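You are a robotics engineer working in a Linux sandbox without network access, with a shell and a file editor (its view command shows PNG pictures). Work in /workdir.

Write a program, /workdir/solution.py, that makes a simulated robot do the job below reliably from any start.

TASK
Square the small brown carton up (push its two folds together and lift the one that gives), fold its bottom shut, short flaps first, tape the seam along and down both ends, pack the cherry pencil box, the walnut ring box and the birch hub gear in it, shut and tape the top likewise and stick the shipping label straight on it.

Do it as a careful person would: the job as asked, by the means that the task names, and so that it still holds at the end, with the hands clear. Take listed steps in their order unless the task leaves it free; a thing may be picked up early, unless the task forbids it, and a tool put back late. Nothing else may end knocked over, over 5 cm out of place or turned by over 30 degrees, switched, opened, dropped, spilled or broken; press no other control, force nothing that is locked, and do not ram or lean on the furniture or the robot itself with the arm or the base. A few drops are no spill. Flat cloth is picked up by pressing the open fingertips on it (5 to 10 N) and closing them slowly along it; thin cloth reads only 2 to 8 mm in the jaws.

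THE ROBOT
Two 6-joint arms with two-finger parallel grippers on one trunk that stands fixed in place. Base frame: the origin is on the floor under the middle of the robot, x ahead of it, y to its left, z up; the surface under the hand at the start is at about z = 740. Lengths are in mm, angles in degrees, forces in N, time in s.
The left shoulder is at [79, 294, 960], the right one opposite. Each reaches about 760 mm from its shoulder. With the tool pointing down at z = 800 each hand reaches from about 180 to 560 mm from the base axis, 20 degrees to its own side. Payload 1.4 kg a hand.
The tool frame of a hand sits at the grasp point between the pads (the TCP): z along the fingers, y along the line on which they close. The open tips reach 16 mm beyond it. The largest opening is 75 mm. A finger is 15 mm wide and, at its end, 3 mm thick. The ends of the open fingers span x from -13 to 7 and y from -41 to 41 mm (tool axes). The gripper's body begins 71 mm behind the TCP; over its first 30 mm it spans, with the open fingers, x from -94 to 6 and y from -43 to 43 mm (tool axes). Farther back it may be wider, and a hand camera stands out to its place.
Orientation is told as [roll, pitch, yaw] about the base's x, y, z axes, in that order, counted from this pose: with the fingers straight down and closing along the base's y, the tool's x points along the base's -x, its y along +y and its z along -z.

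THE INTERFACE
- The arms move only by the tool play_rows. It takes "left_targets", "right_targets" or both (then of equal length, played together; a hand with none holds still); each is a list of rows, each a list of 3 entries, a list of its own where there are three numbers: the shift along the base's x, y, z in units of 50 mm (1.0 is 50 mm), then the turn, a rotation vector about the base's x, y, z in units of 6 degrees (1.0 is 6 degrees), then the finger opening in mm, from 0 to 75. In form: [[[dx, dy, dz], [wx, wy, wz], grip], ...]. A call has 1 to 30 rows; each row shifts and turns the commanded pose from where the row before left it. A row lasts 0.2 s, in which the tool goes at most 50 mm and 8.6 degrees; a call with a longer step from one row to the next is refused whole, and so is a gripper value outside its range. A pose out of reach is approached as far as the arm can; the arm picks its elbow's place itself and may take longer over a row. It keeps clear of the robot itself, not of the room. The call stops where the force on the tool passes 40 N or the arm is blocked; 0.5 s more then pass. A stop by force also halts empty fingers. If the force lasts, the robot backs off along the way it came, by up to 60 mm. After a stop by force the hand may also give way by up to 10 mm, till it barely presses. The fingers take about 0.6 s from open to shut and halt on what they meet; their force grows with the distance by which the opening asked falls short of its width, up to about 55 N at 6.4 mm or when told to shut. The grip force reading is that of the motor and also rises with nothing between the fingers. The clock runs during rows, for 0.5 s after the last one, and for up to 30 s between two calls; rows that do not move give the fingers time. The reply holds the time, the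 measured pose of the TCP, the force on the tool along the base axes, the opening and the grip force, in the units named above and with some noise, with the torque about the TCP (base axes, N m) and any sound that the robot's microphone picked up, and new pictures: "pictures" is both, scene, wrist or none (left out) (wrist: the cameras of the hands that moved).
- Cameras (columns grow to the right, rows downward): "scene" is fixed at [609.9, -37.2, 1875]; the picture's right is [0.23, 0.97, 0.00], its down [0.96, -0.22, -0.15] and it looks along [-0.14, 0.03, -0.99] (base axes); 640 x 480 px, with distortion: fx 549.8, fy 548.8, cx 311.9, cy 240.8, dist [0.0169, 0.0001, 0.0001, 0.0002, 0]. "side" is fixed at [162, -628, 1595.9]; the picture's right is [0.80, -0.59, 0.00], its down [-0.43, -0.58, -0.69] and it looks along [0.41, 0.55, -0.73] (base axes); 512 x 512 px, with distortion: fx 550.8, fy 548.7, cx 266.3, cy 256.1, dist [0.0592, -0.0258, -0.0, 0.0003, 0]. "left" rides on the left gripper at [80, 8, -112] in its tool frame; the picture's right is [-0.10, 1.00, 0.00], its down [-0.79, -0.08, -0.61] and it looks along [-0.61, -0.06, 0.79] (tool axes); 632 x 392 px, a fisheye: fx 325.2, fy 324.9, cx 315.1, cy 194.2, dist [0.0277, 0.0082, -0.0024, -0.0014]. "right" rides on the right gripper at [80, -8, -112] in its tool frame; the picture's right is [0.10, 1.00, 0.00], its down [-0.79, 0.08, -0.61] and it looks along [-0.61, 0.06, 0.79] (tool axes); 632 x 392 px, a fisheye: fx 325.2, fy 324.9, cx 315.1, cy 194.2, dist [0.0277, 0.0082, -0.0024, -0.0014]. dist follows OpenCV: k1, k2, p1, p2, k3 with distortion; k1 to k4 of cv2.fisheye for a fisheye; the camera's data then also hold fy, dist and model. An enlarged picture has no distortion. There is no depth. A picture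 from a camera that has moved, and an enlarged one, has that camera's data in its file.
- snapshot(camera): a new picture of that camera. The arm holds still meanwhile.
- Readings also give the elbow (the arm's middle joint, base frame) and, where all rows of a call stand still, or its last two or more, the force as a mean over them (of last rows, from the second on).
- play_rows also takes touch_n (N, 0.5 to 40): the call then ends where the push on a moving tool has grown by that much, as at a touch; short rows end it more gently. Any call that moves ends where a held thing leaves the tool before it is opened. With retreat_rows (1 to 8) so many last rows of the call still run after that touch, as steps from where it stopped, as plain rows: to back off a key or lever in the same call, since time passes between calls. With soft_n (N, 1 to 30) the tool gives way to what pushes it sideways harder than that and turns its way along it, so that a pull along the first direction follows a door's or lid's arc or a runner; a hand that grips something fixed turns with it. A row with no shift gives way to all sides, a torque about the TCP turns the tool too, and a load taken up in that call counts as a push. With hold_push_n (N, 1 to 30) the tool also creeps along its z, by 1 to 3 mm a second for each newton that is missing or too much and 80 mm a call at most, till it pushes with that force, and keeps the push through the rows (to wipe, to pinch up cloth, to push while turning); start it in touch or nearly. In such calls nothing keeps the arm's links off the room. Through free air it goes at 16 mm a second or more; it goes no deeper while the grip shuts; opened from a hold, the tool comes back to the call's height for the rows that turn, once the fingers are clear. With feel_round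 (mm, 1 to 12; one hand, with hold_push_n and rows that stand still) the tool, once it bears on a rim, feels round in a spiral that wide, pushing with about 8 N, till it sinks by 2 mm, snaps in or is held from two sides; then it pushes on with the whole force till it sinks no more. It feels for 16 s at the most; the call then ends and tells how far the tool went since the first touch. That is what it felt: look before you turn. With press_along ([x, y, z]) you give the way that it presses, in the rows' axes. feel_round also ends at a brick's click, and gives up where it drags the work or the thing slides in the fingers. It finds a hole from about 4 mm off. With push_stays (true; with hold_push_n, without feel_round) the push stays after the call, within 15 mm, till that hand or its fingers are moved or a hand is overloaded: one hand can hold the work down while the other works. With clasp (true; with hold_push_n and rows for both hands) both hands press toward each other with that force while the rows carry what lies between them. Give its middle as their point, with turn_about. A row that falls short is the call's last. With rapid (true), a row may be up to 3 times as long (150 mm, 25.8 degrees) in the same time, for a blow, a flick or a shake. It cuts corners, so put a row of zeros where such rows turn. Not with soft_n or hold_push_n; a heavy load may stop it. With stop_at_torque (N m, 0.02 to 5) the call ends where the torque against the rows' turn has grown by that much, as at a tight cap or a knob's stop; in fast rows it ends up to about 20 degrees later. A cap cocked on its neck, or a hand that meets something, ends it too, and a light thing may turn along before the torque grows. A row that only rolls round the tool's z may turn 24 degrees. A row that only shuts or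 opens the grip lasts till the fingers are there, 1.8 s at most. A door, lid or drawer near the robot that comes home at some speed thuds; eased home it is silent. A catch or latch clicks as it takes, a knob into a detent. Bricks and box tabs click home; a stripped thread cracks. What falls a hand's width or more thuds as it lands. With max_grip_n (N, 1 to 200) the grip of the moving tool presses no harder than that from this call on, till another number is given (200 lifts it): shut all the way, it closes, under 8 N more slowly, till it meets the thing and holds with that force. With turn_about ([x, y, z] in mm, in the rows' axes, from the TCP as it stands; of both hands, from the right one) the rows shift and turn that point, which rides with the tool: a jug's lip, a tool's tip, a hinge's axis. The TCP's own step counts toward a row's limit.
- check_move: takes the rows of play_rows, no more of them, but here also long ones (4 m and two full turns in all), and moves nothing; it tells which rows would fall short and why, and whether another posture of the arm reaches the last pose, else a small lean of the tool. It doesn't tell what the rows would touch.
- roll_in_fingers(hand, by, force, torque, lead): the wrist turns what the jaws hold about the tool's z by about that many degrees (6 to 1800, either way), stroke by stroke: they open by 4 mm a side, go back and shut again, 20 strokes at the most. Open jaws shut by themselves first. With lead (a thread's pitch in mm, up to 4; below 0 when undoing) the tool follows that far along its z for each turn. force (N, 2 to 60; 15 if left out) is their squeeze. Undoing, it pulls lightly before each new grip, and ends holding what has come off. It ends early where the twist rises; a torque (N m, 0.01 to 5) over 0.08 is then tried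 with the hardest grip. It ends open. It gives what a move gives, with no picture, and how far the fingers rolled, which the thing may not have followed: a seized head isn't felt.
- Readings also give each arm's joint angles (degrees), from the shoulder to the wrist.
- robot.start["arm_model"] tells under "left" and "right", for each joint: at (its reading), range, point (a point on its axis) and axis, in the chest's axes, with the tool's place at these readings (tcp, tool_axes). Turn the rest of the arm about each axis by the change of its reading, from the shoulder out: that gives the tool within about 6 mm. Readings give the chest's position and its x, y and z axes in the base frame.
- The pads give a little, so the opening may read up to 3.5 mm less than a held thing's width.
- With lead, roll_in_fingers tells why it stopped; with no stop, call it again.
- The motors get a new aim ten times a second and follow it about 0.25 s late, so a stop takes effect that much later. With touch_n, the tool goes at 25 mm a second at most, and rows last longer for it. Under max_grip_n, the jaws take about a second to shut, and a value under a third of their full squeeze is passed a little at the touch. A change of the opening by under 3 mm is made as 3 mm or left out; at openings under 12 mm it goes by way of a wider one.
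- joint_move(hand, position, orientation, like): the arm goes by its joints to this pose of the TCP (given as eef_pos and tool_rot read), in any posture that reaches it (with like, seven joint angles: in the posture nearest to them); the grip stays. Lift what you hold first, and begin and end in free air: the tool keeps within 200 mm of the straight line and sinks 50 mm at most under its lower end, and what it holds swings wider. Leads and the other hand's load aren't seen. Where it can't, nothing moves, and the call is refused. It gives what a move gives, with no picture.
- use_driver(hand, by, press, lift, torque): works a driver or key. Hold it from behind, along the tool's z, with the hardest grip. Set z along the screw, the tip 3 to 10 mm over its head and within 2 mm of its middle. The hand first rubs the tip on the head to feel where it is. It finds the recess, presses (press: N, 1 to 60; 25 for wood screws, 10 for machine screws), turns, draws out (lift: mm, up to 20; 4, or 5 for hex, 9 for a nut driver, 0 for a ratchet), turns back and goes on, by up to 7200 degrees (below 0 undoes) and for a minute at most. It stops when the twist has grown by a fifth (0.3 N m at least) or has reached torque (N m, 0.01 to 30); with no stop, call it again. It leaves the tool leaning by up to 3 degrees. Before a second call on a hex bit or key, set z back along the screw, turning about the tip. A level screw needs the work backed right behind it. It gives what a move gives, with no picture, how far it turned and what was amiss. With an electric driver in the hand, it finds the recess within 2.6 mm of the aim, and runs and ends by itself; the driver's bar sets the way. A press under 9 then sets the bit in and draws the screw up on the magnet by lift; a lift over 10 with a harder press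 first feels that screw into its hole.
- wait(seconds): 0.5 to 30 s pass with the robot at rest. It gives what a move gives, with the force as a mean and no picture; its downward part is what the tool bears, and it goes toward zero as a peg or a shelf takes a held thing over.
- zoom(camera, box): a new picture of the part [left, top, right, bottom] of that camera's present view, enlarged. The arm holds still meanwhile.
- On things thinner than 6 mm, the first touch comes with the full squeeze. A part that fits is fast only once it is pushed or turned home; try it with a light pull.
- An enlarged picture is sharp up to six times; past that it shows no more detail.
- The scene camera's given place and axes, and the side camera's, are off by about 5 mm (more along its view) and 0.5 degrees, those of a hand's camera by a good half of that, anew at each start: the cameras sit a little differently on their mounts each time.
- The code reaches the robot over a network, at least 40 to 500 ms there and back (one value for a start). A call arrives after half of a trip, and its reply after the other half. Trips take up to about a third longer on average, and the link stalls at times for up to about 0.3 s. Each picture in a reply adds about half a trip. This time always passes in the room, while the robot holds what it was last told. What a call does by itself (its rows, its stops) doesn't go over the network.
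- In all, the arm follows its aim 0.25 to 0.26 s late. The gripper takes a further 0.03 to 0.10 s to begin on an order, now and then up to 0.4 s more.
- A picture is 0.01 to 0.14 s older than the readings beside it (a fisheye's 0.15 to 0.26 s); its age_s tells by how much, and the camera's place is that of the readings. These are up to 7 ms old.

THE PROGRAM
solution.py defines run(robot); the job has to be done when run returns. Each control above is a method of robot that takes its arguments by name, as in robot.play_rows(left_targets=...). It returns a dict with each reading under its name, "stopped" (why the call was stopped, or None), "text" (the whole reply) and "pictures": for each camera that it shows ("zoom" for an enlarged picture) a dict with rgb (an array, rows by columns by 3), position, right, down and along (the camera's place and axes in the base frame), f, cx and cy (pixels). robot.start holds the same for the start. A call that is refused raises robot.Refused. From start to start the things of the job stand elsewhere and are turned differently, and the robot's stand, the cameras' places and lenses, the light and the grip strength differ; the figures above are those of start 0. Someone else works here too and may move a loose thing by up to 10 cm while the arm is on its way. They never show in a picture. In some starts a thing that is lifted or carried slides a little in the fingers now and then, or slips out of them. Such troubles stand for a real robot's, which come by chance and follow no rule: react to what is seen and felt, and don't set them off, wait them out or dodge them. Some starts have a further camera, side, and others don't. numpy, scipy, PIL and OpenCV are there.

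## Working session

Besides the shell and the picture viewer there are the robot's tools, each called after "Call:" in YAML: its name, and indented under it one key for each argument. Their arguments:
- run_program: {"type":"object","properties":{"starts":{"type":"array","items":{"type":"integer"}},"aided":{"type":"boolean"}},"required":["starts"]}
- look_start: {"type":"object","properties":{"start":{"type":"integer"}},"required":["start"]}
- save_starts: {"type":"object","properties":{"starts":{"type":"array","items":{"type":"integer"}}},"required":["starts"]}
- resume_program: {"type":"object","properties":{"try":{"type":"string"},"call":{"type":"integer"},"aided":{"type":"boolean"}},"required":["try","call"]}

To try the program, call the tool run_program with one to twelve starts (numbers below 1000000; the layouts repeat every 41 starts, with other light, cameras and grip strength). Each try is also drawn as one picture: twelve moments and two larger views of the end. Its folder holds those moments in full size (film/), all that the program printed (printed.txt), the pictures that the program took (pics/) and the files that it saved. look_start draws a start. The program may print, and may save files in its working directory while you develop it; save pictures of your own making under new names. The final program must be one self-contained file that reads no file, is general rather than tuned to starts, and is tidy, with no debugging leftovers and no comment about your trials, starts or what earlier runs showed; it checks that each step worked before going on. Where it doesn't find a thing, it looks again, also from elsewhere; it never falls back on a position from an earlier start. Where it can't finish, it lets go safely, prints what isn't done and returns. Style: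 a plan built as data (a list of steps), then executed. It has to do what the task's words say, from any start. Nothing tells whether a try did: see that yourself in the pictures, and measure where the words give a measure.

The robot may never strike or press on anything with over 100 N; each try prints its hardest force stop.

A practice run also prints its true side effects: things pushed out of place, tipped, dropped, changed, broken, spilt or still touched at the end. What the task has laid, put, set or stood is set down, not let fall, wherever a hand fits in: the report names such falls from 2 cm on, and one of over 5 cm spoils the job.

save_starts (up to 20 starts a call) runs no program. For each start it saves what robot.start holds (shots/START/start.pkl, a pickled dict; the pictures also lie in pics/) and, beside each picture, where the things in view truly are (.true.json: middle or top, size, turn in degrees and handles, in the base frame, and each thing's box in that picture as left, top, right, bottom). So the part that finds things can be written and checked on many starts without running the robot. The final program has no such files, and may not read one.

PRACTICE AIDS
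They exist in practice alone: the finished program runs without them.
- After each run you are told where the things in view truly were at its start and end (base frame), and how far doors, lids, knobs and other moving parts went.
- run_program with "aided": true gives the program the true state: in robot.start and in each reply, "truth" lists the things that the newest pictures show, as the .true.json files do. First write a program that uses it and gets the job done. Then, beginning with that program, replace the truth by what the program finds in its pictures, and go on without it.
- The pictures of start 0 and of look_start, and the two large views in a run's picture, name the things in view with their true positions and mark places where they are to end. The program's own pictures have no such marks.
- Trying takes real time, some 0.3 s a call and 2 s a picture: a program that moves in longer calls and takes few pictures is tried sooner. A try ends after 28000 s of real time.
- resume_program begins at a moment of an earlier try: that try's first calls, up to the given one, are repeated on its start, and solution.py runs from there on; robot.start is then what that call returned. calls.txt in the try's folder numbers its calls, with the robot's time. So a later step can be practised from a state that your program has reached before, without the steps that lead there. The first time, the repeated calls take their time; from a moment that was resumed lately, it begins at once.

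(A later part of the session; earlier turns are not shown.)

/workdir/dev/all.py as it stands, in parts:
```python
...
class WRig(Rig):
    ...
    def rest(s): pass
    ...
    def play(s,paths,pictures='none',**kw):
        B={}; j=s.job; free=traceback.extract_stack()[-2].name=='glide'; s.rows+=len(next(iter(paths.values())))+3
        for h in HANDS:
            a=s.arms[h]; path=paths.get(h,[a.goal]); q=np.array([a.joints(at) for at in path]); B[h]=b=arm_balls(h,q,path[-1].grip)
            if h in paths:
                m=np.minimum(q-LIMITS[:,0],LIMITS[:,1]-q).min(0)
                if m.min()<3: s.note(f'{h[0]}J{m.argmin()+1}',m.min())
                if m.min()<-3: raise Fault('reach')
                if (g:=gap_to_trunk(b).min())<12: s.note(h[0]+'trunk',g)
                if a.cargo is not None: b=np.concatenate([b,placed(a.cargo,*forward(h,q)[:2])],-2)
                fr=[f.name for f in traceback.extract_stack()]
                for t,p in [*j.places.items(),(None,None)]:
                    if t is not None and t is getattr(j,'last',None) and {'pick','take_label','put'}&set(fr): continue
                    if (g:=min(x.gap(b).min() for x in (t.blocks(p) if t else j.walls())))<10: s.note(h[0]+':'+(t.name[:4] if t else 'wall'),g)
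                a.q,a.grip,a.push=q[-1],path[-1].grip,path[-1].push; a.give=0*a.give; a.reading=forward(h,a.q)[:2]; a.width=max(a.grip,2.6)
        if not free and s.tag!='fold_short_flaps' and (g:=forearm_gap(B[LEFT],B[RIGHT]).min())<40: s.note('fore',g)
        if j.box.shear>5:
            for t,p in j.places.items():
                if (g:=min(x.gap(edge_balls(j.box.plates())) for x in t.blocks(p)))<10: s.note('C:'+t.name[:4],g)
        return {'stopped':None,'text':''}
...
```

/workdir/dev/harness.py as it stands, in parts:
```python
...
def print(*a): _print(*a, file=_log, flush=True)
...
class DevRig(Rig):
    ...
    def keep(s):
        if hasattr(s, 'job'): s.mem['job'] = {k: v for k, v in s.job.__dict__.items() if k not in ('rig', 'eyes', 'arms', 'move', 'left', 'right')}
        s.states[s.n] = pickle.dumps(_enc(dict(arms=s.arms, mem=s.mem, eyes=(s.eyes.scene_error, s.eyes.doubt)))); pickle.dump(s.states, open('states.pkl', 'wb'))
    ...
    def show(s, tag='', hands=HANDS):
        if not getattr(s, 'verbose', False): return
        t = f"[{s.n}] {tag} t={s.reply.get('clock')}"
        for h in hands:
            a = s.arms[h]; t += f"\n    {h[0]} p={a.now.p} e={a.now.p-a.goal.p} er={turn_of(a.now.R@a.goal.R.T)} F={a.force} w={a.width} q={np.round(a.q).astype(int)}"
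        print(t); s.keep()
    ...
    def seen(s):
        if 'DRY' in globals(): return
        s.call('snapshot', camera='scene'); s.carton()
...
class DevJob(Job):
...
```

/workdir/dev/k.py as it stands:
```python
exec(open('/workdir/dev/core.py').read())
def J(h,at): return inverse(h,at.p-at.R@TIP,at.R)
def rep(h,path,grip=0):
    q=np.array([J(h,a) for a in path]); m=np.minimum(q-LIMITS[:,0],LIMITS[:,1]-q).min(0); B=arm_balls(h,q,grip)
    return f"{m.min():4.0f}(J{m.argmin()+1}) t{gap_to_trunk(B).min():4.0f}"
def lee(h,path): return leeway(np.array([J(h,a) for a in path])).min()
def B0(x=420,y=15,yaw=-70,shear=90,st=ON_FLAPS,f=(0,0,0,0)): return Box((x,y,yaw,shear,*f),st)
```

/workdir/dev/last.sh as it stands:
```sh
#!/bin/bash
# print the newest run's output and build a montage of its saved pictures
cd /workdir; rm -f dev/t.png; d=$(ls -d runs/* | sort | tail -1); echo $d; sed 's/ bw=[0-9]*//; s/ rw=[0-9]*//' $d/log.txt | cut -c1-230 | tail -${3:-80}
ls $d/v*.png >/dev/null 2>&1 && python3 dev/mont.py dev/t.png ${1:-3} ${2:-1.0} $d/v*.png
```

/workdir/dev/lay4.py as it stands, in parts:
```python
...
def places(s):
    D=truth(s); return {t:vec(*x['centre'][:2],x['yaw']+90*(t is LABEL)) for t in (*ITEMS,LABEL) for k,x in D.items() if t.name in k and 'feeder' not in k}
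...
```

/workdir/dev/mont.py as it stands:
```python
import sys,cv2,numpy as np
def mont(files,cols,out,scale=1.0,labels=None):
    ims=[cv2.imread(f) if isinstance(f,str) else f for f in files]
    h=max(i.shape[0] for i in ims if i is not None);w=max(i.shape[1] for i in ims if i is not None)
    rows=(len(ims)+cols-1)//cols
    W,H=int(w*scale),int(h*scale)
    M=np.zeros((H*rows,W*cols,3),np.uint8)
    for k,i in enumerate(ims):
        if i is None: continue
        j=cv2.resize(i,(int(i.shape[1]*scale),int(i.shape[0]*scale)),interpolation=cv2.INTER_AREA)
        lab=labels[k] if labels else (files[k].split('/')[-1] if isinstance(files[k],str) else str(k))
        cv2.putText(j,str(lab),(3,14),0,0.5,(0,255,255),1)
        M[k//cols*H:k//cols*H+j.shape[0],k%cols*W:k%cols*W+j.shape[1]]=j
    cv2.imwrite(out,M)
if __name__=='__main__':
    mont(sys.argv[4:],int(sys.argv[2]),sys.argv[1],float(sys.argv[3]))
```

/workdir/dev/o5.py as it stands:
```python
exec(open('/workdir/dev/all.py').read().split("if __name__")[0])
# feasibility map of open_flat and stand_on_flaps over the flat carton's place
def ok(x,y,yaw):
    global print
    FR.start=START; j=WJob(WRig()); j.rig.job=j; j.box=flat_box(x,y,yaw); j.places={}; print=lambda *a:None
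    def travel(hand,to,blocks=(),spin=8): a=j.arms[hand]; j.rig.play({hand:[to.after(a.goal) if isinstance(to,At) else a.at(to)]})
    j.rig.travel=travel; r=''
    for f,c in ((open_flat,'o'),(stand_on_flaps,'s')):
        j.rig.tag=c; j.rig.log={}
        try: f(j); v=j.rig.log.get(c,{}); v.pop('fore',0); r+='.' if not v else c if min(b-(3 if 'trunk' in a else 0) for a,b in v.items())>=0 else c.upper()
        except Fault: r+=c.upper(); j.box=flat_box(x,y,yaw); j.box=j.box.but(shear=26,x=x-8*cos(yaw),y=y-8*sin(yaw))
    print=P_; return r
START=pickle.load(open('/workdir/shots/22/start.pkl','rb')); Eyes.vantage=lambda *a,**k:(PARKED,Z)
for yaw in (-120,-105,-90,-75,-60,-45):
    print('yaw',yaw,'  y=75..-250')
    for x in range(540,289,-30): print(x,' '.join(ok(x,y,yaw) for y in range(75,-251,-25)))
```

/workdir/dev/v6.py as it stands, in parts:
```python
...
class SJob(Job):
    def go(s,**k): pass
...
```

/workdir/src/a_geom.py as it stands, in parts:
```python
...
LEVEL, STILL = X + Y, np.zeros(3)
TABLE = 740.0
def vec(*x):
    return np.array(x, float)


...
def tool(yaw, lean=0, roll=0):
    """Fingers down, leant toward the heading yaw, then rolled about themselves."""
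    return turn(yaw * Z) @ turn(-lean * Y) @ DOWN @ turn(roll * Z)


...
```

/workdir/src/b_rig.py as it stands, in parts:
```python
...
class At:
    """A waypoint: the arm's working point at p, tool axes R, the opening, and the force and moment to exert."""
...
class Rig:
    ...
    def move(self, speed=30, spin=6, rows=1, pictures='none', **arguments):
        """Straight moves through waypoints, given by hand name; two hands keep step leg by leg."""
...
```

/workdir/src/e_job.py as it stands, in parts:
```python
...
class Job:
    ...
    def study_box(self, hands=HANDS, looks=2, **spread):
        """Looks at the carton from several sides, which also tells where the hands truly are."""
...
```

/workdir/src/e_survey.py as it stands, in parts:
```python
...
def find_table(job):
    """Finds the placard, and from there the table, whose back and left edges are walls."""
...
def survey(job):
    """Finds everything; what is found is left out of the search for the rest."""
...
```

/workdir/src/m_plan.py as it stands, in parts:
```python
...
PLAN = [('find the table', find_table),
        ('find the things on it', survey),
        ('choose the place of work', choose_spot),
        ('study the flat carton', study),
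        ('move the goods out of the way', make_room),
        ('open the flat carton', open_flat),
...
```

```bash
cd /workdir; sed -i "s/for t,p in \[\*j.places.items(),(None,None)\]:/for t,p in [*j.places.items()]+[(None,None)]*(j.table is not None):/" dev/all.py; time python3 dev/o5.py > /tmp/o5.txt; pr -3 -t -w 150 /tmp/o5.txt
```

```text
yaw -120   y=75..-250				  yaw -90   y=75..-250				    yaw -60   y=75..-250
540 O. O. O. O. O. O. O. O. O. O. O. O. O. O.	  540 O. O. O. O. O. O. O. O. O. O. O. O. O. O.	    540 O. O. O. O. O. O. O. O. Os OS OS OS OS OS
510 O. O. O. O. O. O. O. O. O. O. O. O. O. O.	  510 O. O. O. O. O. O. O. O. O. O. O. O. O. O.	    510 O. O. O. O. O. O. O. O. O. OS OS OS OS OS
480 O. O. O. O. O. O. O. O. O. O. O. O. O. O.	  480 O. O. o. .. .. .. .. .. .. .. .. .. .. o.	    480 O. O. O. O. O. O. O. O. O. OS OS OS OS OS
450 O. O. O. O. O. O. O. O. O. O. O. O. O. O.	  450 o. .. .. .. .. .. .. .. .. .. .. .. .. ..	    450 O. O. O. O. O. O. O. O. O. OS OS OS OS OS
420 OS Os O. O. O. O. O. O. O. O. O. O. O. O.	  420 .. .. .. .. .. .. .. .. .. .. .. .. .. ..	    420 O. O. O. O. O. O. O. O. O. OS OS OS OS OS
390 OS OS OS OS OS OS OS OS OS OS OS OS OS OS	  390 .S .S .S .S .S .S .S .S .S .S .S .S .S .S	    390 Os Os Os Os os os os oS oS oS oS oS oS oS
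360 oS oS oS oS oS oS oS oS OS OS OS OS OS OS	  360 .S .S .S .S .S .S .S .S .S .S .S .S .S .S	    360 OS OS OS OS OS OS OS OS OS OS OS OS OS OS
330 OS oS oS oS oS oS oS oS OS OS OS OS OS OS	  330 .S .S .S .S .S .S .S .S .S .S .S .S .S .S	    330 OS OS OS OS OS OS OS OS OS OS OS OS OS OS
300 oS OS oS oS oS OS oS OS OS OS OS OS OS OS	  300 .S .S .S .S .S .S .S .S .S .S .S .S .S .S	    300 OS OS OS OS OS OS OS OS OS OS OS OS OS OS
yaw -105   y=75..-250				  yaw -75   y=75..-250				    yaw -45   y=75..-250
540 O. O. O. O. O. O. O. O. O. O. O. O. O. O.	  540 O. O. O. O. O. O. O. O. O. O. O. O. OS OS	    540 O. O. O. O. O. OS OS OS OS OS OS OS OS OS
510 O. O. O. O. O. O. O. O. O. O. O. O. O. O.	  510 O. O. O. O. O. O. O. O. O. O. O. O. OS OS	    510 O. O. O. O. O. OS OS OS OS OS OS OS OS OS
480 O. O. O. O. O. O. O. O. O. O. O. O. O. O.	  480 O. O. O. O. O. O. O. O. O. O. O. O. Os OS	    480 O. O. O. O. O. O. OS OS OS OS OS OS OS OS
450 O. o. o. o. .. .. o. O. O. O. O. O. O. O.	  450 O. O. O. O. O. o. o. o. o. o. o. O. O. OS	    450 O. O. O. O. O. O. OS OS OS OS OS OS OS OS
420 .S .. .. .. .. .. .. .. .. .. .. O. O. O.	  420 O. .. .. .. .. .. .. .. .. .. .. .s .S .S	    420 O. O. O. O. O. O. OS OS OS OS OS OS OS OS
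390 .S .S .S .S .S .S .S .S .S .S .S .S .S .S	  390 .S .S .S .S .S .S .S .S .S .S .S .S .S .S	    390 Os Os Os Os Os Os OS OS OS OS OS OS OS OS
360 .S .S .S .S .S .S .S .S .S .S .S .S .S .S	  360 .S .S .S .S .S .S .S .S .S .S .S .S .S .S	    360 OS OS OS OS OS OS OS OS OS OS OS OS OS OS
330 .S .S .S .S .S .S .S .S .S .S .S .S .S .S	  330 OS OS OS OS OS OS OS OS OS OS OS OS OS OS	    330 OS OS OS OS OS OS OS OS OS OS OS OS OS OS
300 oS OS oS oS OS oS OS oS OS oS oS oS OS oS	  300 OS OS OS OS OS OS OS OS OS OS OS OS OS OS	    300 OS OS OS OS OS OS OS OS OS OS OS OS OS OS
real	0m31.211s
user	0m30.646s
sys	0m0.529s
```

```bash
cd /workdir
cat > dev/e.py <<'EOF'
def exp(robot):
    j = DevJob(robot); b=j.rig; b.verbose=True; j.sk=False
    find_table(j); survey(j); print(j.table, {t.name:p for t,p in j.places.items()}, j.box.numbers); j.study_box(); b.keep(); print('ready',b.n)
    def at(x,y,up,f=0,lean=10,yaw=30,drag=STILL,grip=70): return At(vec(x,y,TABLE+8+up),tool(yaw,lean),grip,drag-f*Z)
    j.go(right=at(440,-60,60)); j.move(10,right=at(440,-60,10)); j.move(4,right=at(440,-60,0)); j.move(rows=4,right=at(440,-60,0,6)); b.rest(); b.show('pressed',[RIGHT]); b.seen()
    j.move(6,right=at(440,-120,0,6,drag=-3*Y)); b.rest(); b.show('dragged y',[RIGHT]); b.seen()
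    j.move(6,right=at(390,-120,0,6,drag=-3*X)); b.rest(); b.show('dragged x',[RIGHT]); b.seen()
    j.move(6,3,right=at(390,-120,0,6,yaw=0)); b.rest(); b.show('turned',[RIGHT]); b.seen()
    j.move(rows=4,right=at(390,-120,0,6,yaw=0,grip=0)); b.seen()
    j.move(6,right=at(390,-60,0,6,yaw=0,drag=3*Y,grip=0)); b.rest(); b.show('shut y',[RIGHT]); b.seen()
EOF
dev/x.sh
```

```text
(no output)
```

Call:
run_program:
  starts: [22]
  aided: true

```text
start 22: the program ran to its end; ended at 124 s after 63 calls; force stops 0; side effects: order carton back is still touched; picture: runs/080_start22/film.png
truly, at the start (base frame, mm): small brown carton middle [445.0, 52.0, 742.0], turned -90.0 degrees; cherry pencil box middle [417.0, 385.0, 757.0], turned -13.0 degrees; small brown carton inside top [400.0, 52.0, 818.0], turned -90.0 degrees; walnut ring box middle [461.0, 268.0, 760.0], turned 17.0 degrees; birch hub gear middle [591.0, 228.0, 754.0], turned -50.0 degrees; shipping label middle [590.0, -333.0, 815.0], turned -90.0 degrees; small brown carton back bottom flap middle [356.0, -98.0, 751.0], turned to 0.0 degrees (shut 90.0, open 0.0); small brown carton right bottom flap middle [360.0, -133.0, 744.0], turned to -0.0 degrees (shut 90.0, open 0.0); small brown carton front bottom flap middle [356.0, 52.0, 742.0], turned to 0.0 degrees (shut 90.0, open 0.0); small brown carton back wall middle [445.0, -98.0, 751.0], turned to 178.0 degrees (shut 90.0, open 0.0); small brown carton left bottom flap middle [360.0, 87.0, 748.0], turned to 0.0 degrees (shut 90.0, open 0.0); small brown carton right wall middle [445.0, -133.0, 744.0], turned to 2.0 degrees (shut 90.0, open 0.0); small brown carton left wall middle [445.0, 87.0, 748.0], turned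 to 2.0 degrees (shut 90.0, open 0.0); small brown carton back top flap middle [534.0, -98.0, 751.0], turned to 0.0 degrees (shut 90.0, open 0.0); small brown carton right top flap middle [530.0, -133.0, 744.0], turned to -0.0 degrees (shut 90.0, open 0.0); small brown carton front top flap middle [534.0, 52.0, 742.0], turned to 0.0 degrees (shut 90.0, open 0.0)
truly, at the end (base frame, mm): small brown carton middle [415.0, 42.0, 742.0], turned -90.0 degrees; cherry pencil box middle [417.0, 385.0, 757.0], turned -13.0 degrees; small brown carton inside top [371.0, 42.0, 818.0], turned -90.0 degrees; walnut ring box middle [461.0, 268.0, 760.0], turned 17.0 degrees; birch hub gear middle [591.0, 228.0, 754.0], turned -50.0 degrees; shipping label middle [590.0, -333.0, 815.0], turned -90.0 degrees; small brown carton back wall middle [414.0, -108.0, 751.0], turned to 178.0 degrees (shut 90.0, open 0.0); small brown carton right wall middle [414.0, -144.0, 744.0], turned to 2.0 degrees (shut 90.0, open 0.0); small brown carton back bottom flap middle [326.0, -108.0, 751.0], turned to 0.0 degrees (shut 90.0, open 0.0); small brown carton right bottom flap middle [329.0, -143.0, 744.0], turned to 0.3 degrees (shut 90.0, open 0.0); small brown carton back top flap middle [503.0, -109.0, 751.0], turned to 0.0 degrees (shut 90.0, open 0.0); small brown carton right top flap middle [499.0, -144.0, 745.0], turned to 0.3 degrees (shut 90.0, open 0.0); small brown carton front bottom flap middle [327.0, 42.0, 742.0], turned to 0.1 degrees (shut 90.0, open 0.0); small brown carton left wall middle [416.0, 77.0, 748.0], turned to 2.0 degrees (shut 90.0, open 0.0); small brown carton front top flap middle [504.0, 41.0, 742.0], turned to 0.3 degrees (shut 90.0, open 0.0); small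 brown carton left bottom flap middle [331.0, 77.0, 748.0], turned to 0.0 degrees (shut 90.0, open 0.0)
truly, parts that move: small brown carton back bottom flap turns from 90 (shut) to 0 (open) degrees: 0 at the start, 0 to 0 on the way, 0 at the end; small brown carton right bottom flap turns from 90 (shut) to 0 (open) degrees: -0 at the start, -0 to 0.3 on the way, 0.3 at the end; small brown carton front bottom flap turns from 90 (shut) to 0 (open) degrees: 0 at the start, 0 to 0.1 on the way, 0.1 at the end; small brown carton back wall turns from 90 (shut) to 0 (open) degrees: 178 at the start, 178 to 178 on the way, 178 at the end; small brown carton left bottom flap turns from 90 (shut) to 0 (open) degrees: 0 at the start, 0 to 0 on the way, 0 at the end; small brown carton right wall turns from 90 (shut) to 0 (open) degrees: 2 at the start, 2 to 2 on the way, 2 at the end; small brown carton left wall turns from 90 (shut) to 0 (open) degrees: 2 at the start, 2 to 2 on the way, 2 at the end; small brown carton back top flap turns from 90 (shut) to 0 (open) degrees: 0 at the start, 0 to 0 on the way, 0 at the end
```

```bash
cd /workdir; dev/last.sh | cut -c1-200 | sed 's/ bw=.*//; s/ bbf=.*//'
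```

```text
runs/080_start22
[23] carton True [440.9 -25.1  90.1] d=[-1.1 -0.2  0.2] cnt=[[84, 65], [110, 82]] |s|=1.2 true [445.0, 52.0, 742.0] -90.0
[24] tape gun True [ 435.8 -450.1   10.7] d=[-6.2 -5.2 -1.3] cnt=[[60, 47], [35, 33]] |s|=1.6 true [439.0, -449.0, 769.0] 10.0
[25] label True [ 586.3 -335.4   -0.1] d=[-0.3 -1.6  0. ] cnt=[[22, 22], [66, 66]] |s|=0.1 true [590.0, -333.0, 815.0] -90.0
[26] pencil box True [413.6 382.8 166.8] d=[-2.1 -2.8 -1.1] cnt=[[48, 48], [41, 40]] |s|=0.5 true [417.0, 385.0, 757.0] -13.0
[27] ring box True [457.2 265.9  17.7] d=[ 0.2  0.9 -0.3] cnt=[[28, 28], [60, 60]] |s|=0.4 true [461.0, 268.0, 760.0] 17.0
[28] hub gear True [587.5 225.6  10.3] d=[0.4 0.6 4.4] cnt=[[15, 13], [75, 66]] |s|=0.2 true [591.0, 228.0, 754.0] -50.0
[592.1  -5.   -0.1] {'placard': array([811.4,   4.7,  -0.1]), 'tape gun': array([ 435.8, -450.1,   10.7]), 'label': array([ 586.3, -335.4,   -0.1]), 'pencil box': array([413.6, 382.8, 166.8]), 'ring b
[43] fit True [440.4 -24.  -90.1   2.    0.    0.    0.    0. ] d=[-0.5  1.2 -0.2  0. ] cnt=[[235, 198], [139, 124], [78, 77], [151, 132], [132, 132]] |s|=4.2 err [-4.5 -1.  -0.5] -0.1 tips [2.7 4.  3
    C [445.0, 52.0, 742.0] yaw -90.0 tilt 0
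ready 43
[48] pressed t=103.1
    r p=[437.6 -61.1 757.4] e=[-2.4 -1.1  9.4] er=[-0.3  0.5 -0. ] F=[-1.  -0.1 14. ] w=70.1 q=[33 52 80 38 90  3]
    C [445.0, 52.0, 742.0] yaw -90.0 tilt 0
[51] dragged y t=107.8
    r p=[ 447.5 -107.6  757.8] e=[ 7.5 12.4  9.8] er=[ 2.8 -1.6  0.1] F=[3.6 5.9 7.4] w=70.1 q=[26 46 91 33 89 -4]
    C [452.0, 20.0, 746.0] yaw -90.0 tilt 2
[54] dragged x t=112.2
    r p=[ 407.  -111.2  759.2] e=[17.   8.8 11.2] er=[ 2.1 -3.2 -0.8] F=[6.5 0.3 8.7] w=69.8 q=[ 29  39 105  26  90  -1]
    C [416.0, 13.0, 742.0] yaw -91.0 tilt 0
[57] turned t=116.7
    r p=[ 393.8 -121.4  757.7] e=[ 3.8 -1.4  9.7] er=[-0.1 -0.4  0.9] F=[ 1.4 -0.5 12.5] w=69.8 q=[ 29  38 106  27  95  28]
    C [433.0, 5.0, 742.0] yaw -101.0 tilt 0
    C [433.0, -3.0, 746.0] yaw -100.0 tilt 2
[62] shut y t=123.1
    r p=[395.8 -70.  758.1] e=[  5.8 -10.   10.1] er=[-3.1 -1.7  0.2] F=[-3.  -8.1 12.1] w=0.0 q=[36 44 95 33 96 35]
    C [415.0, 41.0, 742.0] yaw -90.0 tilt 0
```

```bash
cd /workdir; ls; wc -l src/*.py
```

```text
__pycache__
dev
pics
runs
shots
solution.py
src
src_bak1
start0
  178 src/a_geom.py
   50 src/a_solid.py
  263 src/b_rig.py
  335 src/c_view.py
   62 src/d_box.py
   49 src/d_things.py
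  221 src/e_job.py
   81 src/e_survey.py
  104 src/f_form.py
  155 src/g_flaps.py
  111 src/h_tape.py
   41 src/i_turn.py
   86 src/j_pack.py
  104 src/k_label.py
   40 src/m_plan.py
 1880 total
```

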